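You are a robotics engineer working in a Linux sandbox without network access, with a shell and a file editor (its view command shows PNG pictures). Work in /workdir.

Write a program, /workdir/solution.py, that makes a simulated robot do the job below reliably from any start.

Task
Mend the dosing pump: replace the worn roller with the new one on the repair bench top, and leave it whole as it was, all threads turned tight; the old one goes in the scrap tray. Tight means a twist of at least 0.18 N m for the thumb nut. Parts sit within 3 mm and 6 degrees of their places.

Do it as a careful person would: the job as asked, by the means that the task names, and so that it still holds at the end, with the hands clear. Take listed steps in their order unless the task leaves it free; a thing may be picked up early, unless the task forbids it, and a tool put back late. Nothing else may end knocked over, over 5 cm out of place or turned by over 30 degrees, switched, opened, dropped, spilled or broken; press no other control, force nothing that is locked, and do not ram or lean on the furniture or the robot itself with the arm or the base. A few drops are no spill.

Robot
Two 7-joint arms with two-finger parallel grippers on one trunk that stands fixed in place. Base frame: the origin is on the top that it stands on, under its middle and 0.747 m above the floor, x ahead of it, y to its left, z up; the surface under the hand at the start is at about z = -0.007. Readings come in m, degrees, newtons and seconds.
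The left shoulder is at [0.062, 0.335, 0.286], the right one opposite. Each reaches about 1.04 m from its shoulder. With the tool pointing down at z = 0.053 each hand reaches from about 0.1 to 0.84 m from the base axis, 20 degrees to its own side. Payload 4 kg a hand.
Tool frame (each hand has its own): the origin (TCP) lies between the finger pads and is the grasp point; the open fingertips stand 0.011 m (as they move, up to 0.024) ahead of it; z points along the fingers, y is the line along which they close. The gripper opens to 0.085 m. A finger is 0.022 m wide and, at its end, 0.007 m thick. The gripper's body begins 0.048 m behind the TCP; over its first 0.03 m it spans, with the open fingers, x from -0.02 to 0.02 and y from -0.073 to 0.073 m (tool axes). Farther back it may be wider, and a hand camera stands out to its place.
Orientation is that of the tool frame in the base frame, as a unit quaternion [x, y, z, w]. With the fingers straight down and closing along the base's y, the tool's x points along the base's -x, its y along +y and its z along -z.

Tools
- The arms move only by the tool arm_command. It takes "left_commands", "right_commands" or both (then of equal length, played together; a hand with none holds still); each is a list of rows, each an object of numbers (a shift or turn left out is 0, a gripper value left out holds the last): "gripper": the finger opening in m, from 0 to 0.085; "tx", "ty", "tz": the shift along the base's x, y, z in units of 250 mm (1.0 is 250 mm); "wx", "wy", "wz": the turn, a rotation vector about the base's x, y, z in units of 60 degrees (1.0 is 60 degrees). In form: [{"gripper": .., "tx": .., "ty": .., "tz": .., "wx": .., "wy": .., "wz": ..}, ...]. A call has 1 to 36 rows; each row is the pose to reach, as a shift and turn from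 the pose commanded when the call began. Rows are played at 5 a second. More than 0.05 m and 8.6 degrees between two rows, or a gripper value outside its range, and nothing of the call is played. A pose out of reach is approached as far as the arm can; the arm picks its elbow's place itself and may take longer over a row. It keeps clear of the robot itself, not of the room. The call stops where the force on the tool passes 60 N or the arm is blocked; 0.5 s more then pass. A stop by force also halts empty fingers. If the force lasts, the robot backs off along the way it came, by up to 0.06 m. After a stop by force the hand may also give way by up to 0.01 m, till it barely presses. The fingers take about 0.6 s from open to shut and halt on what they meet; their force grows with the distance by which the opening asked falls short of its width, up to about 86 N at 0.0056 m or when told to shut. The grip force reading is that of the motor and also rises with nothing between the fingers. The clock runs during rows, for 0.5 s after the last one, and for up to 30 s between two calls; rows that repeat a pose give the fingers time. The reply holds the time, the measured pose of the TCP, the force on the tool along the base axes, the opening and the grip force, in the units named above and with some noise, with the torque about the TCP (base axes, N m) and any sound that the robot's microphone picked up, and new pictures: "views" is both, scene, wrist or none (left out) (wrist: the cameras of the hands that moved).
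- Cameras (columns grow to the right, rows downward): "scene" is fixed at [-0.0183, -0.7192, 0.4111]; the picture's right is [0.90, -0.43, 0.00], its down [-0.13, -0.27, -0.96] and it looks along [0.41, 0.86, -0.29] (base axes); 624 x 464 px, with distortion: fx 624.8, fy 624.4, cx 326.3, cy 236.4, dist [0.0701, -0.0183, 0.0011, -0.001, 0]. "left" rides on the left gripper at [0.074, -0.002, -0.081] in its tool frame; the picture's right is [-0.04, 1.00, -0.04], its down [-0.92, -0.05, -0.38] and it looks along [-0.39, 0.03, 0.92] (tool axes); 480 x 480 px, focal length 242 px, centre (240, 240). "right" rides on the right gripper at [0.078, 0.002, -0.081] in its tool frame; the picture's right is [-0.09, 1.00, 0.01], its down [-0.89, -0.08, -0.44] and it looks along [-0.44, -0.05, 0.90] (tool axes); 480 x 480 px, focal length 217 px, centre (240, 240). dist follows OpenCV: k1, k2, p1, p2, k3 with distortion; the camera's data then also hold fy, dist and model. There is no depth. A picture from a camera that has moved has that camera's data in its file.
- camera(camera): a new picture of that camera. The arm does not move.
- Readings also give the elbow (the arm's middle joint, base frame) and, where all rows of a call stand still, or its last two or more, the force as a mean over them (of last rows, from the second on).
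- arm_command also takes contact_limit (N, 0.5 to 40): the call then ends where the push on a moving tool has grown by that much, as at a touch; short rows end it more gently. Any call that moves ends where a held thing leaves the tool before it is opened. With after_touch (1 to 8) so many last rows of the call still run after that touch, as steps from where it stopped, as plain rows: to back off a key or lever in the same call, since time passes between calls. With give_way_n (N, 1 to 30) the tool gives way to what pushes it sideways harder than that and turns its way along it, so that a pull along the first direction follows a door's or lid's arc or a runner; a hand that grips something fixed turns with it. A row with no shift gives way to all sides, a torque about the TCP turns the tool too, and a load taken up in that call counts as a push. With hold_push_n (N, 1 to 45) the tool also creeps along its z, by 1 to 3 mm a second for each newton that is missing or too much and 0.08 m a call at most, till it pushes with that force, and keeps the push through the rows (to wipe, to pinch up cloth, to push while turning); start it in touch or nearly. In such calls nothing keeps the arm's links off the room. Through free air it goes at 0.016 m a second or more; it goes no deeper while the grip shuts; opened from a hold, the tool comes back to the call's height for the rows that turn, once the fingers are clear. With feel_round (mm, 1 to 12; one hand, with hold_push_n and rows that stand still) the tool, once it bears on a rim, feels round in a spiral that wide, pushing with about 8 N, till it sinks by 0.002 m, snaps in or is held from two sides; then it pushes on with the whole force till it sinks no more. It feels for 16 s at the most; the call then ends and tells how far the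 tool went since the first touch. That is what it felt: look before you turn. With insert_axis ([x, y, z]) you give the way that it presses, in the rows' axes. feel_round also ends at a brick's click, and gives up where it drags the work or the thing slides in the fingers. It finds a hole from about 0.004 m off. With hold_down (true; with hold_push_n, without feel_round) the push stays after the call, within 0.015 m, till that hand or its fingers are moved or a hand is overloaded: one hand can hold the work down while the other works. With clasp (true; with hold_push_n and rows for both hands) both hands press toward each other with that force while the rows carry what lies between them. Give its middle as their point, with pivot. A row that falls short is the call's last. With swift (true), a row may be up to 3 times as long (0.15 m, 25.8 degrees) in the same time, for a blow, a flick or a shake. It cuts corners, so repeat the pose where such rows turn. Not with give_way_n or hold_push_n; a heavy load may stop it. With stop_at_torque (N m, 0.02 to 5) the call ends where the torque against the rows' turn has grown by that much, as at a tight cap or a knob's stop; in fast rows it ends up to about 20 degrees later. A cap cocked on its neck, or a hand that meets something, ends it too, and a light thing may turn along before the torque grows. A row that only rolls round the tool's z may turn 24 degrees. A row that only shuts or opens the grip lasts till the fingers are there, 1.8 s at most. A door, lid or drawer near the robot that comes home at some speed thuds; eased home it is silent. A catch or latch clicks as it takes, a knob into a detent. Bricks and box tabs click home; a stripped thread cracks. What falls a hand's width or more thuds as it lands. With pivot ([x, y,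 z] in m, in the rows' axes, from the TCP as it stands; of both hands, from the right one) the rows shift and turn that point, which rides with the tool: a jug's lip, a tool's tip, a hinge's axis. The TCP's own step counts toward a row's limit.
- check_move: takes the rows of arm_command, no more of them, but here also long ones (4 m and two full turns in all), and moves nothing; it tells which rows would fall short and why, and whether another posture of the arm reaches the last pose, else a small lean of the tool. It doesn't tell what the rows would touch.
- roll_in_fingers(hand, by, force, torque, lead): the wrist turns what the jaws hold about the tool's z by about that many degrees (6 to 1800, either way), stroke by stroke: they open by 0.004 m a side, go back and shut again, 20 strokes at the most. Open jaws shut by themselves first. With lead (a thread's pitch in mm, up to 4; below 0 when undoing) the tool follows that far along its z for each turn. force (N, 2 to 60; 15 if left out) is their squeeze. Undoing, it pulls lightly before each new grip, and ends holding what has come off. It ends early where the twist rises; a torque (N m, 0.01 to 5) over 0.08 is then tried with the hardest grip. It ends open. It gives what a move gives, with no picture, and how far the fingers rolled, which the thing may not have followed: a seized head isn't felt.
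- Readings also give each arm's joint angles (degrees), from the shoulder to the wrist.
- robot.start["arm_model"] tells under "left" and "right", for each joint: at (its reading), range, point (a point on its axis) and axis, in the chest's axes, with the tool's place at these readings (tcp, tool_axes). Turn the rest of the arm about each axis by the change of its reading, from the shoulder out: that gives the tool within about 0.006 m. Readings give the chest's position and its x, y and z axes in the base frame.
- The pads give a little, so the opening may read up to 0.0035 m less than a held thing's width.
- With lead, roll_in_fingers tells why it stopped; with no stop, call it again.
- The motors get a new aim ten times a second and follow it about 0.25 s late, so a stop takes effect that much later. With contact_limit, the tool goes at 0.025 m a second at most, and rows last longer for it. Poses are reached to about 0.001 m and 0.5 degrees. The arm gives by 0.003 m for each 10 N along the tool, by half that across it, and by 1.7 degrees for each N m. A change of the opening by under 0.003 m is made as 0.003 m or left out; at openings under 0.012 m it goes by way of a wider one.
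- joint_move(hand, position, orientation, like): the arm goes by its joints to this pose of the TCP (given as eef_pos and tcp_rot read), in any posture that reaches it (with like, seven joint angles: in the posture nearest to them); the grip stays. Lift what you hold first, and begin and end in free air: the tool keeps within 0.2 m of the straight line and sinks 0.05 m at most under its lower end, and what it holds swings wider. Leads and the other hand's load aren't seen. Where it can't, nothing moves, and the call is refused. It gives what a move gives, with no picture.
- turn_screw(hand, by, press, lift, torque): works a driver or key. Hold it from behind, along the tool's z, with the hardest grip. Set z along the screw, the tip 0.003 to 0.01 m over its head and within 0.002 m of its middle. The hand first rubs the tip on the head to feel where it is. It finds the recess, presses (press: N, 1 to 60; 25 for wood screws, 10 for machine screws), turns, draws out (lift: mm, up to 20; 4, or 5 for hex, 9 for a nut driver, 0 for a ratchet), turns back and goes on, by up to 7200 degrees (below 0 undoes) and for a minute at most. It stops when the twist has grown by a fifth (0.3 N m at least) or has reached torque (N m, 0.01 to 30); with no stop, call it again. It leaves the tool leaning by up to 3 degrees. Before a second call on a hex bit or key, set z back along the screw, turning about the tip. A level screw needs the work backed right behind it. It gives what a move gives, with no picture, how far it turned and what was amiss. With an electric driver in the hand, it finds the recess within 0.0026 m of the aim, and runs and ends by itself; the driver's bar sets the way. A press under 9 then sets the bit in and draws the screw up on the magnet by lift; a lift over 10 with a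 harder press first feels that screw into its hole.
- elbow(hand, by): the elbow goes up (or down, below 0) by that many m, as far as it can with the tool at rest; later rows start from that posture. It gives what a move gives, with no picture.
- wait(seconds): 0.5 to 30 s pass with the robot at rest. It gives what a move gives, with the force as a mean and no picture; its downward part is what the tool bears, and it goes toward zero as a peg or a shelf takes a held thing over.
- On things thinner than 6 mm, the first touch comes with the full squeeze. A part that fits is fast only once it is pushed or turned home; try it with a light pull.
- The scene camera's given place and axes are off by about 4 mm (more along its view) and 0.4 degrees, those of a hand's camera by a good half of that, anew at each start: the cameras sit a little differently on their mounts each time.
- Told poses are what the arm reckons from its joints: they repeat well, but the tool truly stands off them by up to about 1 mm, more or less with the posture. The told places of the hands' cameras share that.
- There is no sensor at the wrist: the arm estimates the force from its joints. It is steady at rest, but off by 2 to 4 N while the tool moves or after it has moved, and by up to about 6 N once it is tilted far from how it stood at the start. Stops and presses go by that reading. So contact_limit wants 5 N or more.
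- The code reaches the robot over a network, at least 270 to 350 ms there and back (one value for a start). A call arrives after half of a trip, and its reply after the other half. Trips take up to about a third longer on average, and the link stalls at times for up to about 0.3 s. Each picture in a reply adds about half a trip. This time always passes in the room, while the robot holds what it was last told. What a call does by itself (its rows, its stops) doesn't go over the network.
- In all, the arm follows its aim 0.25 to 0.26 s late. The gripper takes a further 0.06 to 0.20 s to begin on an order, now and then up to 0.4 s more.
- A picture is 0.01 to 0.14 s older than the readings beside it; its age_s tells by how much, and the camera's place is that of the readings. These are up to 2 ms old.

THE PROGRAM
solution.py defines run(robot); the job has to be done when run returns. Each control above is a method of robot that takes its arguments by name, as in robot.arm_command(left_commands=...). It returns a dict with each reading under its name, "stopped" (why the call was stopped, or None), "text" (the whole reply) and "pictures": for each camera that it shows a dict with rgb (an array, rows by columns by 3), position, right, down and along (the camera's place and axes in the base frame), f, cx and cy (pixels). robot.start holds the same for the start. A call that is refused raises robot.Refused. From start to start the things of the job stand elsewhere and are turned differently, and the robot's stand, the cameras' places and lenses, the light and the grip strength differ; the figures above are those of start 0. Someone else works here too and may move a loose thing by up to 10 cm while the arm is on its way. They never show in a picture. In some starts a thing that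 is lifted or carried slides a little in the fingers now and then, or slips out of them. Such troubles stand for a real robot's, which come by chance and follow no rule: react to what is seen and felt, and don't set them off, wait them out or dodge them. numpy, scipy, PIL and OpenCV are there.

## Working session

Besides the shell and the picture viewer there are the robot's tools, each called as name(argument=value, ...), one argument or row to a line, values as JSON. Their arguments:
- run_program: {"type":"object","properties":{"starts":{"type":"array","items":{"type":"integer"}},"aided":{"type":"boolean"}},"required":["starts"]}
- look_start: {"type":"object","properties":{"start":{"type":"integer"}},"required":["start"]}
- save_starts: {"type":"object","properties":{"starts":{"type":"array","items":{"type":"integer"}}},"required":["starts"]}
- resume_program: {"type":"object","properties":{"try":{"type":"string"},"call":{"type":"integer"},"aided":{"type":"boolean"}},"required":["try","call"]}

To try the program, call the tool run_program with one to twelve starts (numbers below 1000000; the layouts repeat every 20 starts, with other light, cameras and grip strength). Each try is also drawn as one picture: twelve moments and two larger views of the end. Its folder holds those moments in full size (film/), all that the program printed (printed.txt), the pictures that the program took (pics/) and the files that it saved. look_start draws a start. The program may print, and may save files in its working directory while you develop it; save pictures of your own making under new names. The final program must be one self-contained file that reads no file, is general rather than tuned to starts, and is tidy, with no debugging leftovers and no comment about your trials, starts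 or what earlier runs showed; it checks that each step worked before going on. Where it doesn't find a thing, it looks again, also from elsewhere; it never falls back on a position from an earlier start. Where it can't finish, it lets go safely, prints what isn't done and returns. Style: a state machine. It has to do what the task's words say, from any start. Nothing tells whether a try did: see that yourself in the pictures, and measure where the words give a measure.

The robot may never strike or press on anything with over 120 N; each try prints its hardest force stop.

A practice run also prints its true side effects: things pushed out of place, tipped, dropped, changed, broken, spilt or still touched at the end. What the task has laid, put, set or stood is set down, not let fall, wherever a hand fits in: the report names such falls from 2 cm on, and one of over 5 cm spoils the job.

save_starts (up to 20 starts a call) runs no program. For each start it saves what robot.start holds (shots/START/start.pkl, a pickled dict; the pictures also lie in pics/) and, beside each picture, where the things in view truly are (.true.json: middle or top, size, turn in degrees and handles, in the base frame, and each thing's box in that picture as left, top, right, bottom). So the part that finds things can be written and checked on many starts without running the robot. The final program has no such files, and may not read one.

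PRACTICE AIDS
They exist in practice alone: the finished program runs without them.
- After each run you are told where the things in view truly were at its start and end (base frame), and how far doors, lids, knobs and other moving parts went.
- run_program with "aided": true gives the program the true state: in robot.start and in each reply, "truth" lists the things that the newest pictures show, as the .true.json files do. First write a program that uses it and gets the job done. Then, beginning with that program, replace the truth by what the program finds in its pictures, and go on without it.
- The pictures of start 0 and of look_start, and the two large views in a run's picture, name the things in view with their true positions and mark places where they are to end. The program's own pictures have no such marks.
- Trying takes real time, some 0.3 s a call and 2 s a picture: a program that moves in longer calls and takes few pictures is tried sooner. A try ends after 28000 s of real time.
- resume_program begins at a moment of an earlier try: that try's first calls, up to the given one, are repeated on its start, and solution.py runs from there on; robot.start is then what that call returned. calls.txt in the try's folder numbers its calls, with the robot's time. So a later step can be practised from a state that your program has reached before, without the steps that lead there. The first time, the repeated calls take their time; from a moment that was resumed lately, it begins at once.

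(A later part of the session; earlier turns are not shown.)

```bash
cd /workdir && cat src/a_head.py src/b_model.py src/c_vision.py
```

```text
"""Mend the dosing pump: swap the worn roller for the new one and put the pump together again.

One arm does the work, guided by its hand camera and by touch. Lengths are in m and angles in degrees. The sizes of
the pump and its parts are those of a pump of scale 1; place, height, turn and scale are measured at every start.
"""
from enum import Enum, auto

import cv2
import numpy as np
from scipy import ndimage
from scipy.optimize import least_squares
from scipy.spatial.transform import Rotation as Rot


# ----------------------------------------------------------------------------------------------------------------------
# Geometry
# ----------------------------------------------------------------------------------------------------------------------

UP = np.array([0.0, 0.0, 1.0])


def wrap(angle, period=360.0):
    return (angle + period / 2) % period - period / 2


def unit(angle):
    """The level unit vector with this bearing."""
    return np.array([np.cos(np.radians(angle)), np.sin(np.radians(angle)), 0.0])


def bearing(vector):
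    return float(np.degrees(np.arctan2(vector[1], vector[0])))


def span(a, b):
    """The level distance between points."""
    return np.linalg.norm(np.asarray(a)[..., :2] - np.asarray(b)[..., :2], axis=-1)


def at_height(point, z):
    return np.array([point[0], point[1], z])


def ramp(value, low, high):
    return np.clip((value - low) / (high - low), 0.0, 1.0)


def turn(yaw):
    return Rot.from_euler("z", yaw, degrees=True)


def grid(centre, radius, step):
    """Points on a level square round the centre, as rows by columns by 3."""
    ticks = np.arange(-radius, radius + step / 2, step)
    x, y = np.meshgrid(ticks, ticks, indexing="ij")
    return np.stack([x, y, 0 * x], axis=-1) + centre


class Pose:
    """Place, orientation and scale of a thing; its origin is the middle of its foot."""

    def __init__(self, pos, rot=None, scale=1.0):
        self.pos = np.array(pos, float)
        self.rot = Rot.identity() if rot is None else rot
        self.scale = scale
        self.axes = self.rot.as_matrix()

    def __call__(self, points):
        return self.pos + self.scale * np.asarray(points) @ self.axes.T

    def __mul__(self, inner):
        return Pose(self(inner.pos), self.rot * inner.rot, self.scale * inner.scale)

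    def inverse(self):
        return Pose(-self.pos @ self.axes / self.scale, self.rot.inv(), 1 / self.scale)

    def at(self, height):
        return Pose(at_height(self.pos, height), self.rot, self.scale)

    def raised(self, by):
        return self.at(self.pos[2] + by)

    def turned(self, by):
        return Pose(self.pos, turn(by) * self.rot, self.scale)

    @property
    def axis(self):
        return self.axes[:, 2]

    @property
    def yaw(self):
        return bearing(self.axes[:, 0])

    @property
    def tilt(self):
        return float(np.degrees(np.arccos(np.clip(self.axis[2], -1, 1))))


class Solid:
    """An upright cylinder at a, or the hull of two equal ones at a and b."""

    def __init__(self, radius, low, high, a=(0.0, 0.0), b=None):
        self.radius, self.low, self.high = radius, low, high
        self.a = np.array(a[:2], float)
        self.b = self.a if b is None else np.array(b[:2], float)
        angles = np.linspace(0, 2 * np.pi, 72 if radius > 0.03 else 28, endpoint=False)
        ring = radius * np.c_[np.cos(angles), np.sin(angles), 0 * angles]
        ends = [self.a] if b is None else [self.a, self.b]
        self.corners = np.vstack([ring + at_height(end, z) for end in ends for z in (low, high)])

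    def distance(self, points):
        line = self.b - self.a
        share = np.clip((points[..., :2] - self.a) @ line / max(line @ line, 1e-12), 0, 1)
        aside = span(points, self.a + share[..., None] * line) - self.radius
        above = np.maximum(points[..., 2] - self.high, self.low - points[..., 2])
        return np.hypot(np.maximum(aside, 0), np.maximum(above, 0)) + np.minimum(np.maximum(aside, above), 0)


def tool_rot(heading, pitch=0.0):
    """Fingers down and the hand camera toward the heading; pitch leans the fingertips toward the heading."""
    return Rot.from_euler("ZXY", [heading, 180.0, pitch], degrees=True)


def tool_pitch(tool):
    return float(np.degrees(np.arcsin(tool.axes[2, 0])))


def tool_at(point, anchor, heading, pitch=0.0):
    """The pose of the tool that brings the anchor, a place in the tool frame, to this point."""
    rot = tool_rot(heading, pitch)
    return Pose(point - rot.apply(anchor), rot)


def fingertip(opening):
    """How far the fingertips stand ahead of the TCP at this opening."""
    link = 0.0571
    return 0.0245 - link + np.sqrt(link ** 2 - (opening / 2 - 0.005) ** 2)


# ----------------------------------------------------------------------------------------------------------------------
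# The pump and its parts. The pump's x points from its shaft toward the tube's ends.
# ----------------------------------------------------------------------------------------------------------------------

STUDS = [0.063 * unit(angle) for angle in (180, 60, -60)]
PINS = [0.0255 * unit(angle) for angle in (0, 120, -120)]
DECK = [Solid(0.0731, 0.0555, 0.0608)]
TUBE_ENDS = [Solid(0.0033, 0.0678, 0.0688, (0.068, side * 0.0215), (0.0837, side * 0.0215)) for side in (1, -1)]
FITTINGS = ([Solid(0.006, 0.061, 0.074, (0.057, side * 0.0215), (0.063, side * 0.0215)) for side in (1, -1)]
            + [Solid(0.004, 0.063, 0.093, stud) for stud in STUDS])
PUMP_BULK = [Solid(0.08, 0.0, 0.095), Solid(0.05, 0.0, 0.128)]
PUMP_HEIGHT = 0.127
THREAD_LEAD = 0.001
THREAD_LENGTH = 0.007
TRAY_BULK = Solid(0.07, 0.0, 0.032)
TRAY_FLOOR = 0.004


class Kind:
    """What the parts of one kind look like and how they are held.

    The first solid is the one that is gripped, with the fingertips at the height hold over the part's foot. Entry is
    the way from the first touch of its pin to its seat. A part with lobes has three of them; the others are round.
    """

    def __init__(self, name, solids, shade, width, hold, entry, lobes=(), contrast=20.0, halo=None, lying_tilt=90):
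        self.name, self.shade, self.contrast, self.lying_tilt = name, shade, contrast, lying_tilt
        self.solids, self.lobes = list(solids) + list(lobes), list(lobes)
        self.width, self.hold, self.entry = width, hold, entry
        self.corners = np.vstack([solid.corners for solid in self.solids])
        self.middle = UP * (solids[0].low + solids[0].high) / 2
        self.radius = np.linalg.norm(self.corners - self.middle, axis=1).max()
        self.halo = halo or self.radius + 0.008


NUT = Kind("thumb nut", [Solid(0.01235, 0.028, 0.0387), Solid(0.006, 0.0, 0.028)], "dark shade", 0.0244, 0.030, 0.007,
           lying_tilt=77)
COVER = Kind("cover", [Solid(0.0486, 0.0, 0.028), Solid(0.0168, 0.028, 0.053)], "haze shade", 0.0332, 0.038, 0.019,
             [Solid(0.009, 0.001, 0.005, stud) for stud in STUDS], contrast=2.0, halo=0.055)
CAP = Kind("shaft cap", [Solid(0.0084, 0.0, 0.014)], "red shade", 0.0167, 0.003, 0.009)
PLATE = Kind("rotor plate", [Solid(0.0102, 0.0, 0.016)], "blue shade", 0.0204, 0.008, 0.026,
             [Solid(0.0075, 0.0, 0.004, pin) for pin in PINS] + [Solid(0.004, 0.0, 0.004, b=pin) for pin in PINS])
ROLLER = Kind("roller", [Solid(0.0099, 0.0, 0.0255)], "pale shade", 0.0194, 0.014, 0.032)
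WORN = Kind("worn roller", [Solid(0.0098, 0.0, 0.0255)], "orange shade", 0.0194, 0.014, 0.032)


# ----------------------------------------------------------------------------------------------------------------------
# Pictures
# ----------------------------------------------------------------------------------------------------------------------

def ratio(a, b):
    return np.log((a + 6) / (b + 6))


# Shades fall across the outline of a thing; colours tell from 0 to 1 whether a pixel belongs to it.
CHANNELS = {
    "green shade": lambda r, g, b: g - (r + b) / 2,
    "warm shade": lambda r, g, b: r - b,
    "pale shade": lambda r, g, b: r - 0.7 * b,
    "haze shade": lambda r, g, b: 100 * ratio(r, b),
    "red shade": lambda r, g, b: r - (g + b) / 2,
    "orange shade": lambda r, g, b: np.minimum(r - g, g - b),
    "blue shade": lambda r, g, b: b - (r + g) / 2 - 0.3 * r,
    "dark shade": lambda r, g, b: -np.maximum(g, b),
    "green": lambda r, g, b: ramp(np.minimum(ratio(g, r), ratio(g, b)), 0.08, 0.22),
    "red": lambda r, g, b: ramp(ratio(r, g), 0.45, 0.75) * ramp(ratio(g, b) - 0.4 * ratio(r, g), 0.35, 0.1)
    * ramp(ratio(r, b), 0.3, 0.6) * ramp(r, 35, 60),
}


class View:
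    """A picture with its camera. The mount is the correction of a hand camera's told place (shift and turn)."""

    def __init__(self, picture, mount=None, tool=None, opening=0.085):
        self.rgb = cv2.GaussianBlur(np.asarray(picture["rgb"], np.float32), (0, 0), 0.7)
        self.position = np.array(picture["position"], float)
        self.axes = np.c_[picture["right"], picture["down"], picture["along"]]
        self.focal = np.array([picture["f"], picture.get("fy", picture["f"])])
        self.centre = np.array([picture["cx"], picture["cy"]]) - 0.5
        self.dist = picture.get("dist")
        self.mount = np.zeros(6) if mount is None else mount
        self.tool = tool
        self.maps = {"open": self._open_area(opening)}

    def _open_area(self, opening):
        """Where the picture shows the room rather than the gripper."""
        area = np.ones(self.rgb.shape[:2], np.float32)
        if self.tool is None:
            return area
        half, tip = opening / 2, fingertip(opening)
        pad = [(0.012, half, tip + 0.001), (0.012, half + 0.016, tip + 0.001),
               (0.012, half, tip - 0.04), (0.012, half + 0.022, tip - 0.04)]
        link = [(0.017, half - 0.002, tip - 0.034), (0.017, half + 0.03, tip - 0.034),
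                (0.021, 0.004, -0.07), (0.021, 0.078, -0.05), (0.021, 0.078, -0.08)]
        palm = [(0.04, 0.0, -0.06), (0.04, 0.05, -0.06), (0.04, 0.0, -0.085), (0.04, 0.05, -0.085)]
        for side in (1, -1):
            for shape in (pad, link, palm):
                pixels = self.project(self.tool([(face * x, side * y, z) for x, y, z in shape for face in (1, -1)]))
                cv2.fillConvexPoly(area, cv2.convexHull(np.clip(pixels, -5e3, 5e3).round().astype(np.int32)), 0.0)
        return cv2.erode(area, np.ones((3, 3) if self.mount.any() else (15, 15)))

    def project(self, points, mount=None):
        mount = self.mount if mount is None else mount
        local = (np.asarray(points) - self.position) @ self.axes - mount[:3]
        local = local - np.cross(mount[3:], local)
        flat = np.where(local[..., 2:] > 1e-3, local[..., :2] / np.maximum(local[..., 2:], 1e-3), 30.0)
        if self.dist is not None:
            radial = np.minimum((flat ** 2).sum(axis=-1, keepdims=True), 1.0)
            flat = flat * (1 + self.dist[0] * radial + self.dist[1] * radial ** 2 + self.dist[4] * radial ** 3)
        return self.centre + self.focal * flat

    def map(self, name):
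        if name not in self.maps:
            self.maps[name] = CHANNELS[name](*np.moveaxis(self.rgb, -1, 0)).astype(np.float32)
        return self.maps[name]

    def sample(self, name, pixels):
        return ndimage.map_coordinates(self.map(name), [pixels[..., 1], pixels[..., 0]], order=1, cval=0.0)

    def shows(self, pixels):
        return self.sample("open", pixels) > 0.99

    def seen(self, name, points):
        """The channel's value at these points of the room, and whether they are in view."""
        pixels = self.project(points)
        shown = self.shows(pixels)
        return self.sample(name, pixels) * shown, shown


def mean_seen(views, name, points, doubt=1e-3):
    """The mean of a channel over the views that show each point; doubt counts as so many views that show nothing."""
    values, shown = zip(*(view.seen(name, points) for view in views))
    return np.sum(values, axis=0) / (np.sum(shown, axis=0) + doubt)


def hull(view, pose, solid):
    """A solid's outline: its corners in the thing's frame and in the picture, and its sides' outward normals."""
    pixels = view.project(pose(solid.corners))
    order = cv2.convexHull(pixels.astype(np.float32), returnPoints=False)[:, 0]
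    pixels = pixels[order]
    sides = np.roll(pixels, -1, axis=0) - pixels
    normals = np.c_[sides[:, 1], -sides[:, 0]] / (np.linalg.norm(sides, axis=1, keepdims=True) + 1e-9)
    return solid.corners[order], pixels, normals


def covered(pixels, outline, margin):
    _, corners, normals = outline
    if len(corners) < 3:
        return np.zeros(pixels.shape[:-1], bool)
    return (pixels @ normals.T - (corners * normals).sum(axis=1)).max(axis=-1) < margin


def contour(view, pose, solids, screens=()):
    """Evenly spaced points on the outline of a thing, with their normals, but for those that a screen hides."""
    outlines = [hull(view, pose, solid) for solid in solids]
    hiding = [hull(view, other, solid) for other, others in screens for solid in others]
    points, directions = [], []
    for outline in outlines:
        corners, pixels, normals = outline
        ends = np.r_[0, np.cumsum(np.linalg.norm(np.roll(pixels, -1, axis=0) - pixels, axis=1) + 1e-9)]
        marks = np.linspace(0, ends[-1], int(np.clip(ends[-1] / 1.5, 1, 200)), endpoint=False)
        side = np.searchsorted(ends, marks, side="right") - 1
        share = ((marks - ends[side]) / np.diff(ends)[side])[:, None]
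        spots = corners[side] * (1 - share) + np.roll(corners, -1, axis=0)[side] * share
        where = view.project(pose(spots))
        keep = view.shows(where + 2 * normals[side]) & view.shows(where - normals[side])
        for other in outlines + hiding:
            if other is not outline:
                keep &= ~covered(where, other, 1.5)
        points.append(spots[keep])
        directions.append(normals[side][keep])
    return np.vstack(points), np.vstack(directions)


def find_edges(view, shade, pixels, normals, reach):
    """How far along each normal the shade falls most steeply, and how steep that is."""
    steps = np.arange(-reach - 1.5, reach + 1.75, 0.5)
    probes = pixels[:, None] + steps[:, None] * normals[:, None]
    profile, shown = view.sample(shade, probes), view.shows(probes)
    fall = (profile[:, :-4] - profile[:, 4:]) * (shown[:, :-4] & shown[:, 4:])
    steps = steps[2:-2]
    best = np.argmax((fall * (1 - 0.4 * (steps / reach) ** 2))[:, 1:-1], axis=1) + 1
    before, peak, after = (fall[np.arange(len(best)), best + k] for k in (-1, 0, 1))
    shift = (after - before) / np.maximum(2 * peak - before - after, 1e-3) / 4
    return steps[best] + np.clip(shift, -0.5, 0.5), peak * (np.abs(shift) < 1.0)


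def fit_outlines(views, scene, guess, spread, reaches=(8, 4, 2, 2), contrast=12.0):
    """Fit parameters so that the outlines of a scene lie on the edges in the views.

    scene(parameters) gives the things as (pose, solids, shade) and a camera mount or None. Things hide each other's
    outlines where they overlap; one without a shade only hides. Returns the parameters and, for each thing with a
    shade, the share of its outline that lies on an edge.
    """
    guess, spread = np.array(guess, float), np.array(spread, float)
    state, support = np.zeros(len(guess)), None
    for reach in reaches:
        things, mount = scene(guess + state * spread)
        marks = []
        for index, (pose, solids, shade) in enumerate(things):
            screens = [thing[:2] for thing in things[:index]]
            for view in views if shade else ():
                points, normals = contour(view, pose, solids, screens)
                if len(points):
                    pixels = view.project(pose(points), mount)
                    offsets, steepness = find_edges(view, shade, pixels, normals, reach)
                    goals = (pixels * normals).sum(axis=1) + offsets
                    marks.append((index, view, points, normals, goals, ramp(steepness, contrast / 3, contrast)))
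        if not marks:
            return guess, [0.0 for thing in things if thing[2]]

        def misses(trial):
            placed, trial_mount = scene(guess + trial * spread)
            return [(view.project(placed[index][0](points), trial_mount) * normals).sum(axis=1) - goals
                    for index, view, points, normals, goals, _ in marks]

        def residuals(trial):
            miss = np.concatenate(misses(trial)) / (0.25 * reach)
            weight = np.concatenate([mark[-1] for mark in marks])
            return np.r_[0.6 * weight * np.sign(miss) * np.sqrt(np.log1p(miss ** 2)), trial]

        state = least_squares(residuals, state, method="lm", ftol=1e-3, max_nfev=10 * len(state) + 10).x
        found, total = np.zeros(len(things)), np.zeros(len(things))
        for mark, miss in zip(marks, misses(state)):
            found[mark[0]] += (mark[-1] * ramp(np.abs(miss), 1.6, 0.8)).sum()
            total[mark[0]] += len(miss)
        support = [found[k] / max(total[k], 12) for k, thing in enumerate(things) if thing[2]]
    return guess + state * spread, support


def outline_strength(views, pose, solids, shade, screens=()):
    """How far the shade falls across the outline of a thing, on average."""
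    falls = [np.zeros(1)]
    for view in views:
        points, normals = contour(view, pose, solids, screens)
        pixels = view.project(pose(points))
        falls.append(view.sample(shade, pixels - normals) - view.sample(shade, pixels + normals))
    return np.concatenate(falls).mean()
```

```bash
cd /workdir && cat src/d_find.py src/e_arm.py
```

```text
# ----------------------------------------------------------------------------------------------------------------------
# Finding things
# ----------------------------------------------------------------------------------------------------------------------

WORK_AREA = np.array([0.45, 0.0, 0.0])


def ring(radius, count):
    return radius * np.array([unit(angle) for angle in np.arange(count) * 360 / count])


def peak(points, score):
    return points[np.unravel_index(np.argmax(score), score.shape)]


def spot_pump(views, centre, radius, step):
    """The foot of the pump, as the place where the views agree best on its green deck."""
    places = grid(centre, radius, step)
    deck = places[..., None, :] + DECK[0].high * UP
    inside = mean_seen(views, "green", deck + ring(0.063, 16), doubt=0.7)
    outside = mean_seen(views, "green", deck + ring(0.088, 16), doubt=0.7)
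    return peak(places, (inside ** 2).mean(axis=-1) - 0.7 * outside.mean(axis=-1))


def spot_pump_yaw(views, pump):
    """The turn of the pump, from the two pale tube ends that stand out over its deck."""
    def score(yaw):
        pose = Pose(pump.pos, turn(yaw), pump.scale)
        ends = np.array([[(x, tube.a[1], tube.low) for x in (0.072, 0.076, 0.08)] for tube in TUBE_ENDS])
        left, middle, right = (mean_seen(views, "warm shade", pose(ends + (0, y, 0))) for y in (0.009, 0, -0.009))
        return (middle - np.maximum(left, right)).mean(axis=1).min()

    return max(np.arange(-180.0, 180.0, 2.0), key=score)


def spot_tray(views, centre, radius):
    """The middle of the red tray, or None."""
    step = 0.005
    places = grid(centre, radius, step)
    red = mean_seen(views, "red", places + 0.02 * UP, doubt=0.3) > 0.5
    red = ndimage.binary_opening(ndimage.binary_fill_holes(red), iterations=3)
    labels, count = ndimage.label(red)
    areas = np.bincount(labels.ravel())[1:] * step ** 2
    if not count or areas.max() < 0.004:
        return None
    return places[labels == 1 + np.argmin(np.abs(areas - 0.012))].mean(axis=0)


def blob_score(views, kind, scale, middles):
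    """From 0 to 1, how well a part of this kind stands out from its surroundings at each of these places."""
    total, count = 0.0, 0.5
    for view in views:
        pixels = view.project(middles)[..., None, :]
        size = scale * view.focal[0] / np.linalg.norm(middles - view.position, axis=-1)[..., None, None]
        inner = view.sample(kind.shade, pixels + size * ring(0.9 * kind.solids[0].radius - 0.002, 8)[:, :2])
        outer = view.sample(kind.shade, pixels + size * ring(kind.halo, 12)[:, :2])
        fall = np.sort(inner, axis=-1)[..., :4].mean(axis=-1) - np.sort(outer, axis=-1)[..., -3]
        shown = view.shows(pixels[..., 0, :])
        total, count = total + shown * np.maximum(fall, 0) / (np.abs(fall) + kind.contrast), count + shown
    return total / count


def resting(kind, scale, place, yaw=0.0, tilt=0.0):
    """The pose of a part that rests on the ground at this place, with its top tipped over toward the yaw."""
    pose = Pose((0, 0, 0), Rot.from_euler("ZY", [yaw, tilt], degrees=True), scale)
    return Pose(place - at_height(pose(kind.middle), pose(kind.corners)[:, 2].min()), pose.rot, scale)


def fit_part(views, kind, scale, place, yaw=0.0, tilt=0.0, height_doubt=0.0005):
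    """The pose of a resting part near this guess, and the share of its outline that was seen."""
    def scene(values):
        return [(resting(kind, scale, values[:3], values[3], tilt), kind.solids, kind.shade)], None

    spread = (0.005, 0.005, height_doubt, 10.0 if kind.lobes or 0 < tilt < 180 else 1e-3)
    values, (support,) = fit_outlines(views, scene, (*place, yaw), spread, (6, 3, 2), kind.contrast)
    return scene(values)[0][0][0], support


def lobe_yaw(views, kind, pose):
    """The turn at which the part's lobes show most clearly."""
    def strength(yaw):
        turned = Pose(pose.pos, turn(yaw), pose.scale)
        return outline_strength(views, turned, kind.lobes, kind.shade, [(turned, kind.solids[:1])])

    return max(range(-60, 60, 2), key=strength)


def bench_mask(view, pump):
    """The smooth regions of a picture that join up with the bench top round the pump and have its hue."""
    smooth = np.log(cv2.GaussianBlur(view.rgb, (0, 0), 1.0) + 20)
    slope = np.hypot(*np.gradient(smooth, axis=(0, 1))).max(axis=-1)
    labels, _ = ndimage.label(ndimage.binary_erosion((slope < 0.03) & (view.map("open") > 0)))
    seeds = view.project(pump + np.vstack([ring(0.13, 200), ring(0.16, 100)]))
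    hits = ndimage.map_coordinates(labels, seeds[:, ::-1].T, order=0)
    votes = np.bincount(hits[hits > 0], minlength=1)
    warmth = smooth[..., 0] - smooth[..., 2]
    bench = np.isin(labels, np.flatnonzero(votes > max(0.2 * votes.max(), 10)))
    return (bench & (warmth < np.median(warmth[labels == np.argmax(votes)]) + 0.2)).astype(np.float32)


class Room:
    """Where the bench is bare and how much air there is over it.

    What hides the bench, but for the pump and the tray, is taken to rise steeply away from the pump.
    """

    STEP = 0.01
    TALLEST = 0.29

    def __init__(self, views, pump, tray=None):
        self.cells = grid(at_height(WORK_AREA, pump[2]), 0.65, self.STEP)
        for view in views:
            view.maps["bench"] = bench_mask(view, pump)
        bare = mean_seen(views, "bench", self.cells) > 0.2
        self.bare = ndimage.distance_transform_edt(bare) * self.STEP
        hidden = ~bare & (span(self.cells, pump) > 0.125) & (tray is None or span(self.cells, tray) > 0.095)
        hidden = ndimage.binary_opening(hidden, iterations=2).astype(float)
        inward = (pump - self.cells) / (span(self.cells, pump)[..., None] + 1e-9)
        behind = [self._look_up(hidden, self.cells + k * self.STEP * inward) > 0.5 for k in range(16)]
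        heights = np.minimum(1.9 * self.STEP * np.cumprod(behind, axis=0).sum(axis=0), self.TALLEST)
        self.air = ndimage.distance_transform_edt(np.arange(0, 0.5, self.STEP) >= heights[..., None]) * self.STEP

    def _look_up(self, table, points):
        index = (points - self.cells[0, 0])[..., :table.ndim] / self.STEP
        return ndimage.map_coordinates(table, np.moveaxis(index, -1, 0), order=1, mode="nearest")

    def avoid(self, place):
        self.bare = np.minimum(self.bare, span(self.cells, place))

    def bare_radius(self, points):
        return self._look_up(self.bare, points)

    def air_radius(self, points):
        return self._look_up(self.air, points)


# ----------------------------------------------------------------------------------------------------------------------
# The arms
# ----------------------------------------------------------------------------------------------------------------------

WIDE_OPEN = 0.085
PITCH_RANGE = (-35, 55)
TRUNK = [Solid(0.07, -0.02, 0.1), Solid(0.035, 0.0, 1.0)] + [Solid(0.055, -0.02, 0.3, (0.062, side * 0.335))
                                                             for side in (1, -1)]


class Setback(Exception):
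    """A step did not work out; it may be tried again."""


def hand_spheres(opening):
    """The gripper, its camera and the wrist as spheres (x, y, z, radius) in the tool frame."""
    half, tip = opening / 2, fingertip(opening)
    spheres = [(0, half + 0.004, tip - 0.01, 0.011), (0, half + 0.006, tip - 0.028, 0.012),
               (0, half + 0.015, tip - 0.052, 0.018), (0, 0.032 + half / 2, -0.065, 0.022), (0, 0.015, -0.065, 0.022),
               (0, 0.02, -0.105, 0.04), (0.085, 0.02, -0.105, 0.03)]
    return np.array([(x, side * y, z, radius) for x, y, z, radius in spheres for side in (1, -1)]
                    + [(0, 0, z, 0.05) for z in (-0.17, -0.24, -0.31)])


def line(start, goal, step=0.045):
    """Poses from one to another, in steps that fit a row."""
    shift, turning = goal.pos - start.pos, (goal.rot * start.rot.inv()).as_rotvec()
    count = int(max(np.linalg.norm(shift) / step, np.degrees(np.linalg.norm(turning)) / 7.8)) + 1
    return [Pose(start.pos + share * shift, Rot.from_rotvec(share * turning) * start.rot)
            for share in np.arange(1, count + 1) / count]


class Arm:
    """One arm. Its tool is the pose that it reads; its aim is the pose that it was last told, from which rows count."""

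    def __init__(self, robot, hand):
        self.robot, self.hand = robot, hand
        self.side = 1 if hand == "left" else -1
        self.shoulder = np.array([0.062, 0.335 * self.side, 0.286])
        self.mount = np.zeros(6)
        self._read(robot.start)
        self._reset_aim()

    def _read(self, reply):
        self.tool = Pose(reply[self.hand + "_eef_pos"], Rot.from_quat(reply[self.hand + "_tcp_rot"]))
        self.opening = reply[self.hand + "_gripper_width"]
        self.force = np.array(reply[self.hand + "_force"])
        self.stopped, self.text = reply.get("stopped") or "", reply.get("text", "")

    def _reset_aim(self):
        self.aim, self.samples = self.tool, 1

    def _refine_aim(self):
        """In free air the tool scatters round the aim, so the mean of its readings tells the aim."""
        shift, turning = self.tool.pos - self.aim.pos, (self.tool.rot * self.aim.rot.inv()).as_rotvec()
        self.samples = min(self.samples + 1, 8)
        if np.linalg.norm(shift) > 0.003 or np.linalg.norm(turning) > 0.03:
            self.samples = 1
        self.aim = Pose(self.aim.pos + shift / self.samples, Rot.from_rotvec(turning / self.samples) * self.aim.rot)

    def outward(self, point):
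        return bearing(point - self.shoulder)

    def overreach(self, tool):
        """By how much the wrist would be too near the shoulder or too far from it."""
        wrist = tool((0, 0, -0.31))
        stretch = np.linalg.norm(wrist - self.shoulder)
        return max(stretch - 0.71, 0.28 - stretch, 0.2 - span(wrist, self.shoulder), 0.0)

    def play(self, poses, openings=None, **options):
        """Go through these poses, each with its opening or None. Tells whether all of them were played."""
        rows = list(zip(poses, openings or [None] * len(poses)))
        for first in range(0, len(rows), 36):
            commands = []
            for pose, opening in rows[first:first + 36]:
                shift, turning = pose.pos - self.aim.pos, (pose.rot * self.aim.rot.inv()).as_rotvec(degrees=True)
                command = dict(zip(("tx", "ty", "tz", "wx", "wy", "wz"), np.r_[shift / 0.25, turning / 60].tolist()))
                commands.append(command if opening is None else {**command, "gripper": float(opening)})
            self._read(self.robot.arm_command(**{self.hand + "_commands": commands}, **options))
            if self.stopped or "hold_push_n" in options:
                self._reset_aim()
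                return False
            self.aim = pose
        return True

    def move(self, poses, openings=None):
        """Go through these poses in free air."""
        if not self.play(poses, openings):
            raise Setback("the %s arm stopped on its way: %s" % (self.hand, self.stopped))
        self._refine_aim()

    def grip(self, opening):
        self.play([self.aim], [opening])

    def feel(self, height, step=0.02, limit=6):
        """Go straight up or down to this height unless the tool meets something. Tells whether it did."""
        start, samples = self.aim, self.samples
        if self.play(line(start, start.at(height), step), contact_limit=limit):
            return False
        if "the row's line" in self.stopped:
            self.aim, self.samples = start.at(self.tool.pos[2]), samples
        return True

    def touch(self, height, beyond=0.005):
        """Go down to a touch that is expected at this height. Tells how far over it the touch came, or None."""
        early = self.aim.pos[2] > height + 0.008 and self.feel(height + 0.006)
        return self.tool.pos[2] - height if early or self.feel(height - beyond, step=0.0012) else None

    def adopt(self, position, heading):
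        """Go by the joints to this pose, in the posture with the elbow up over the line to the tool."""
        upper, fore = 0.421, 0.314
        across, rise = span(position, self.shoulder), position[2] + 0.31 - self.shoulder[2]
        stretch = np.hypot(across, rise)
        elbow = np.arccos((stretch ** 2 - upper ** 2 - fore ** 2) / (2 * upper * fore))
        lift = np.arctan2(across, rise) - np.arcsin(fore * np.sin(elbow) / stretch)
        lift, elbow, outward = np.degrees(lift), np.degrees(elbow), self.outward(position)
        like = [-self.side * outward, lift, 0, elbow, 0, 180 - lift - elbow, -self.side * wrap(heading - outward)]
        self._read(self.robot.joint_move(hand=self.hand, position=position.tolist(), like=np.array(like).tolist(),
                                         orientation=tool_rot(heading).as_quat().tolist()))
        self._reset_aim()

    def roll(self, **options):
        self._read(self.robot.roll_in_fingers(hand=self.hand, **options))
        self._reset_aim()

    def view(self):
        picture = self.robot.camera(camera=self.hand)["pictures"][self.hand]
        return View(picture, self.mount, self.tool, self.opening)
```

```bash
cd /workdir && cat src/f_bench.py
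```

```text
# ----------------------------------------------------------------------------------------------------------------------
# The workplace: where things are, and how the working arm gets about between them and looks at them
# ----------------------------------------------------------------------------------------------------------------------

SURVEY_HEIGHT = 0.38
NEAR, FAR = 0.115, 0.27


class Place(Enum):
    PUMP = "on the pump"
    STUD = "loose on its stud"
    BENCH = "upright on the bench"
    TRAY = "in the scrap tray"
    ASTRAY = "astray"


class Part:
    """A part, with its seat in the pump's frame. Its pose is where it was last known to be while off the pump."""

    def __init__(self, kind, seat, place=Place.PUMP):
        self.kind, self.seat, self.place = kind, seat, place
        self.pose = None
        self.slack = 0.0

    @property
    def mounted(self):
        return self.place in (Place.PUMP, Place.STUD)

    def seated(self, pump):
        return pump * Pose(self.seat + self.slack * UP)


class Workplace:
    def __init__(self):
        self.arm = self.room = self.pump = self.tray = None
        self.nuts = [Part(NUT, stud + 0.079 * UP) for stud in STUDS]
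        self.cover, self.cap, self.plate = Part(COVER, 0.074 * UP), Part(CAP, 0.108 * UP), Part(PLATE, 0.091 * UP)
        self.worn, self.new = Part(WORN, PINS[0] + 0.065 * UP), Part(ROLLER, None, Place.ASTRAY)
        self.parts = self.nuts + [self.cover, self.cap, self.plate, self.worn, self.new]
        self.carried = self.held = None
        self.overview = []

    # Getting about

    def standing(self, but=None):
        """The parts that are not in the hand, as far as their poses are known."""
        return [(part, part.seated(self.pump) if part.mounted else part.pose) for part in self.parts
                if part not in (but, self.carried) and (part.mounted or part.pose is not None)]

    def clearance(self, points, but=None):
        """The distance from each point to the nearest thing that stands on the bench."""
        things = [(self.pump, PUMP_BULK), (Pose((0, 0, 0)), TRUNK), (Pose(self.tray), [TRAY_BULK])]
        things += [(pose, part.kind.solids) for part, pose in self.standing(but)]
        distance = self.room.air_radius(points)
        for pose, solids in things:
            local = pose.inverse()(points)
            distance = np.min([distance] + [pose.scale * solid.distance(local) for solid in solids], axis=0)
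        return distance

    def awkwardness(self, tools, opening, but=None):
        """What speaks against each of these poses of the tool: reach, lack of room, lean and twist of the wrist."""
        spheres = hand_spheres(opening)
        gaps = self.clearance(np.array([tool(spheres[:, :3]) for tool in tools]), but) - spheres[:, 3]
        twist = np.abs([wrap(tool.yaw - self.arm.outward(tool.pos)) for tool in tools])
        lean = np.abs([tool_pitch(tool) for tool in tools])
        reach = np.array([self.arm.overreach(tool) for tool in tools])
        return (600 * reach + ((np.maximum(0.012 - gaps, 0) / 0.008) ** 2).sum(axis=1) + (lean > 1) + lean / 30
                + twist / 300 + np.maximum(twist - 85, 0) / 40 + np.maximum(twist - 135, 0))

    def stances(self, point, anchor, twists=range(-120, 121, 15), pitches=(-30, -20, -10, 0, 10, 20, 30, 40)):
        outward = self.arm.outward(point)
        return [tool_at(point, anchor, outward + twist, pitch) for twist in twists for pitch in pitches]

    def travel(self, goal, opening=None):
        """Swing round the shoulder to this pose, no higher than need be. Where it is cramped, stop over it."""
        arm, start = self.arm, self.arm.aim
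        ends = np.array([[span(tool.pos, arm.shoulder), arm.outward(tool.pos), wrap(tool.yaw - arm.outward(tool.pos)),
                          tool_pitch(tool)] for tool in (start, goal)])
        _, swing, twist, lean = ends[1] - ends[0]
        count = int(max(span(start.pos, goal.pos) / 0.03, np.hypot(swing + twist, lean) / 7.5)) + 2
        way = [Pose(at_height(arm.shoulder + reach * unit(outward), 0), tool_rot(outward + twist, pitch))
               for reach, outward, twist, pitch in np.linspace(*ends, count)]
        least = self.least_heights(way, max(arm.opening, opening or 0))
        last = max(goal.pos[2], least[-1])
        least = ndimage.maximum_filter1d(least, 3)
        heights = np.minimum(np.maximum.accumulate(np.r_[start.pos[2], least])[1:],
                             np.maximum.accumulate(np.r_[last, least[::-1]])[:0:-1])
        index = np.arange(count)
        heights = np.max([heights - 0.03 * np.abs(index - k) for k in index], axis=1)
        corners = [start] + [pose.at(height) for pose, height in zip(way, heights)] + [goal.at(last)]
        poses = [pose for a, b in zip(corners, corners[1:]) for pose in line(a, b)]
        arm.move(poses, [None] * (len(poses) - 2) + [opening] * 2)

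    def least_heights(self, tools, opening):
        """For each of these poses, the height of the TCP from which on the hand and its load are clear of things."""
        if self.room is None:
            return np.full(len(tools), Room.TALLEST + 0.04)
        spheres = hand_spheres(opening)
        if self.carried:
            corners = self.held(self.carried.kind.corners[::7])
            spheres = np.vstack([spheres, np.c_[corners, np.full(len(corners), 0.003)]])
        levels = self.pump.pos[2] + np.arange(0.04, SURVEY_HEIGHT, 0.008)
        points = np.array([tool.at(0)(spheres[:, :3]) for tool in tools])[:, None] + levels[:, None, None] * UP
        gaps = np.minimum(self.clearance(points), points[..., 2] - self.pump.pos[2] - 0.01) - spheres[:, 3]
        return np.where(gaps.min(axis=-1) < 0.01, levels + 0.008, levels[0]).max(axis=1)

    def free_spots(self, part, count):
        """Places on the bare bench where this part can wait, the best first."""
        cells = at_height((0, 0), self.pump.pos[2]) + self.room.cells.reshape(-1, 3) * (1, 1, 0)
        radius, reach = part.kind.radius * self.pump.scale, span(cells, self.arm.shoulder)
        lacks = [radius + 0.045 - self.room.bare_radius(cells), 0.13 - self.room.air_radius(cells + 0.12 * UP),
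                 0.17 + radius - span(cells, self.pump.pos), 0.11 + radius - span(cells, self.tray),
                 0.22 - span(cells, (0, 0)), 0.37 - reach, reach - 0.62]
        lacks += [0.04 + radius + other.kind.radius - span(cells, pose.pos) for other, pose in self.standing(part)]
        cost = span(cells, self.pump.pos) + 0.3 * np.abs(reach - 0.5) + 20 * np.maximum(lacks, 0).sum(axis=0)
        spots = []
        for _ in range(count):
            spots.append(cells[np.argmin(cost)])
            cost[span(cells, spots[-1]) < 0.035] = np.inf
        return spots

    # Looking

    def look(self, point, distance=NEAR, twist=0, pitch=0):
        """Take a picture of this point, with the wrist twisted and the tool pitched about as asked."""
        twists, pitches = range(twist - 90, twist + 91, 15), range(-20, 51, 10)
        tools = self.stances(point, (0.045, 0, distance), twists, pitches)
        astray = [abs(t - twist) / 30 + abs(p - pitch) / 4 for t in twists for p in pitches]
        awkward = (self.awkwardness(tools, WIDE_OPEN) if self.room
                   else np.array([600 * self.arm.overreach(tool) for tool in tools]))
        self.travel(tools[np.argmin(awkward + astray)], WIDE_OPEN)
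        return self.arm.view()

    def look_at_pump(self, distance=NEAR, twist=0, pitch=0):
        return self.look(self.pump(0.075 * UP), distance, twist, pitch)

    def pump_outlines(self, pump, slacks):
        """The pump as its pose is told by: the nuts that are on it, the ends of the tube and the deck."""
        nuts = [(pump * Pose(nut.seat + slack * UP), NUT.solids, NUT.shade if nut.place is Place.PUMP else None)
                for nut, slack in zip(self.nuts, slacks) if nut.mounted]
        cover = [(self.cover.seated(pump), COVER.solids, None)] * self.cover.mounted
        return nuts + cover + [(pump, FITTINGS, None), (pump, TUBE_ENDS, "warm shade"), (pump, DECK, "green shade")]

    def measure_pump(self, views, top=None):
        """Fit the pump's pose and scale, how far its nuts stand off their seats, and the camera's mount."""
        def unpack(values):
            return Pose(values[:3] - values[4] * PUMP_HEIGHT * UP, turn(values[3]), values[4]), values[5:8]

        guess = np.r_[self.pump(PUMP_HEIGHT * UP), self.pump.yaw, self.pump.scale, [nut.slack for nut in self.nuts],
                      self.arm.mount]
        spread = [0.01, 0.01, 0.01, 5, 0.05] + [0.001] * 3 + [0.002, 0.002, 0.005] + [0.004] * 3
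        if top is not None:
            guess[2], spread[2] = top, 0.0001
        values, support = fit_outlines(views, lambda trial: (self.pump_outlines(*unpack(trial)), trial[8:]),
                                       guess, spread, (8, 6, 4, 2, 2))
        if min(support[-2:]) < 0.7:
            raise Setback("the pump's outline is not where it was expected")
        self.pump, slacks = unpack(values)
        self.arm.mount[:] = values[8:]
        for nut, slack in zip(self.nuts, slacks):
            nut.slack = slack

    def spot_pump(self, views, radius):
        bench = self.pump.pos[2]
        foot = spot_pump(views, spot_pump(views, self.pump.pos, radius, 0.01), 0.02, 0.002)
        rough = Pose(at_height(foot, bench), None, self.pump.scale)
        self.pump = rough.turned(spot_pump_yaw(views, rough))

    def see_pump(self):
        """Find the pump anew, as it may have shifted, and return the picture."""
        def place(values):
            return Pose(at_height(values, self.pump.pos[2]), turn(values[2]), self.pump.scale)

        slacks = [nut.slack for nut in self.nuts]
        for twist in (0, 45, -45):
            view = self.look_at_pump(twist=twist)
            values, support = fit_outlines([view], lambda trial: (self.pump_outlines(place(trial), slacks), None),
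                                           (*self.pump.pos[:2], self.pump.yaw), (0.01, 0.01, 5), (12, 8, 4, 2, 2))
            if min(support[-2:]) > 0.7:
                self.pump = place(values)
                return view
            self.spot_pump([self.look_at_pump(FAR, side) for side in (-60, 60)], 0.2)
        raise Setback("the pump is not to be seen")

    def see_tray(self):
        self.tray = at_height(self.tray, self.pump.pos[2])
        views = []
        for distance, twist in ((0.17, 0), (FAR, -60), (FAR, 60)):
            views.append(self.look(self.tray, distance, twist))
            found = spot_tray(views, self.tray, 0.2)
            if found is not None:
                self.tray = found
                return views[-1]
        raise Setback("the scrap tray is not to be seen")

    def ground(self, places):
        """These places, brought to the height at which a part would come to rest there."""
        out = span(places, self.pump.pos) / self.pump.scale
        height = np.select([(out < 0.048) & self.cover.mounted, out < DECK[0].radius, span(places, self.tray) < 0.05],
                           [0.106, 0.065, TRAY_FLOOR])
        return places * (1, 1, 0) + (self.pump.pos[2] + self.pump.scale * height)[..., None] * UP

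    def candidates(self, part, views, centre, radius):
        """Where the views show something like this part that no other thing accounts for, the likeliest first."""
        kind, scale = part.kind, self.pump.scale
        places = self.ground(grid(centre, radius, 0.004))
        score = blob_score(views, kind, scale, places + min(kind.middle[2], 0.025) * scale * UP)
        alike = [pose(kind.middle) for other, pose in self.standing(part) if other.kind is kind]
        if kind is ROLLER:
            alike += [self.pump(pin) for pin in PINS if span(pin, self.worn.seat) > 0.01]
        for place in alike:
            score *= span(places, place) > 0.02
        by_bench = ndimage.maximum_filter(self.room.bare_radius(places), 15) > 0.01
        score *= np.where(by_bench & (span(places, self.pump.pos) > 0.1), 1.0, 0.6)
        peaks = (score == ndimage.maximum_filter(score, 9)) & (score > 0.12)
        return places[peaks][np.argsort(0.3 * span(places[peaks], centre) - score[peaks])]

    def make_out(self, part, views, place, any_way_up):
        """The pose of a part at about this place, or None if the views show no such part there."""
        kind, scale = part.kind, self.pump.scale
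        doubt = 0.01 if span(place, self.pump.pos) < 0.11 else 0.0005
        guesses = [(0, 0)]
        if kind.lobes:
            rough, _ = fit_part(views, kind, scale, place, lobe_yaw(views, kind, Pose(place, None, scale)))
            place, guesses = rough.pos, [(lobe_yaw(views, kind, rough), 0)]
        elif any_way_up:
            guesses += [(yaw, kind.lying_tilt) for yaw in range(0, 360, 30)] + [(0, 180)] * (kind is NUT)
        fits = [fit_part(views, kind, scale, place, yaw, tilt, doubt) for yaw, tilt in guesses]
        pose, support = max(fits, key=lambda fit: fit[1] + 0.03 * (fit[0].tilt < 1))
        return pose if support > 0.6 else None

    def examine(self, part, place):
        """Look closely for a part round this place and note its pose. Tells whether it is there."""
        views = [self.look(place + 0.02 * UP)]
        pose = self.make_out(part, views, place, False) if part.place is Place.BENCH else None
        if pose is None or span(pose.pos, place) > 0.004:
            part.place = Place.ASTRAY
            found = self.candidates(part, views, place, 0.06)
            if not len(found):
                return False
            views += [self.look(found[0] + 0.02 * UP, twist=twist, pitch=20) for twist in (-70, 70)]
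            pose = self.make_out(part, views, found[0], True)
        if pose is not None and part.kind.lobes:
            pose = pose.turned(wrap(pose.yaw - part.pose.yaw, 120) - (pose.yaw - part.pose.yaw))
        part.pose = pose or part.pose
        return pose is not None

    def find(self, part):
        """Find a loose part: where it was last, then round there, then all over the bench."""
        last = self.pump.pos if part.pose is None else self.ground(part.pose(part.kind.middle))
        if part.place is Place.BENCH and self.examine(part, last):
            return
        views, tried = self.overview if part.pose is None else [], []
        round_pump = [self.pump.pos + 0.25 * unit(self.arm.outward(self.pump.pos) + angle) for angle in (90, 0, -90)]
        for point in [None] * bool(views) + [last, self.pump.pos] + round_pump:
            if point is not None:
                views = [self.look(point + 0.06 * UP, FAR, twist) for twist in (-80, 0, 80)]
            fresh = [place for place in self.candidates(part, views, last, 0.55)
                     if all(span(place, other) > 0.015 for other in tried)]
            for place in fresh[:2]:
                tried.append(place)
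                if self.examine(part, place):
                    return
        raise Setback("the %s is not to be seen" % part.kind.name)
```

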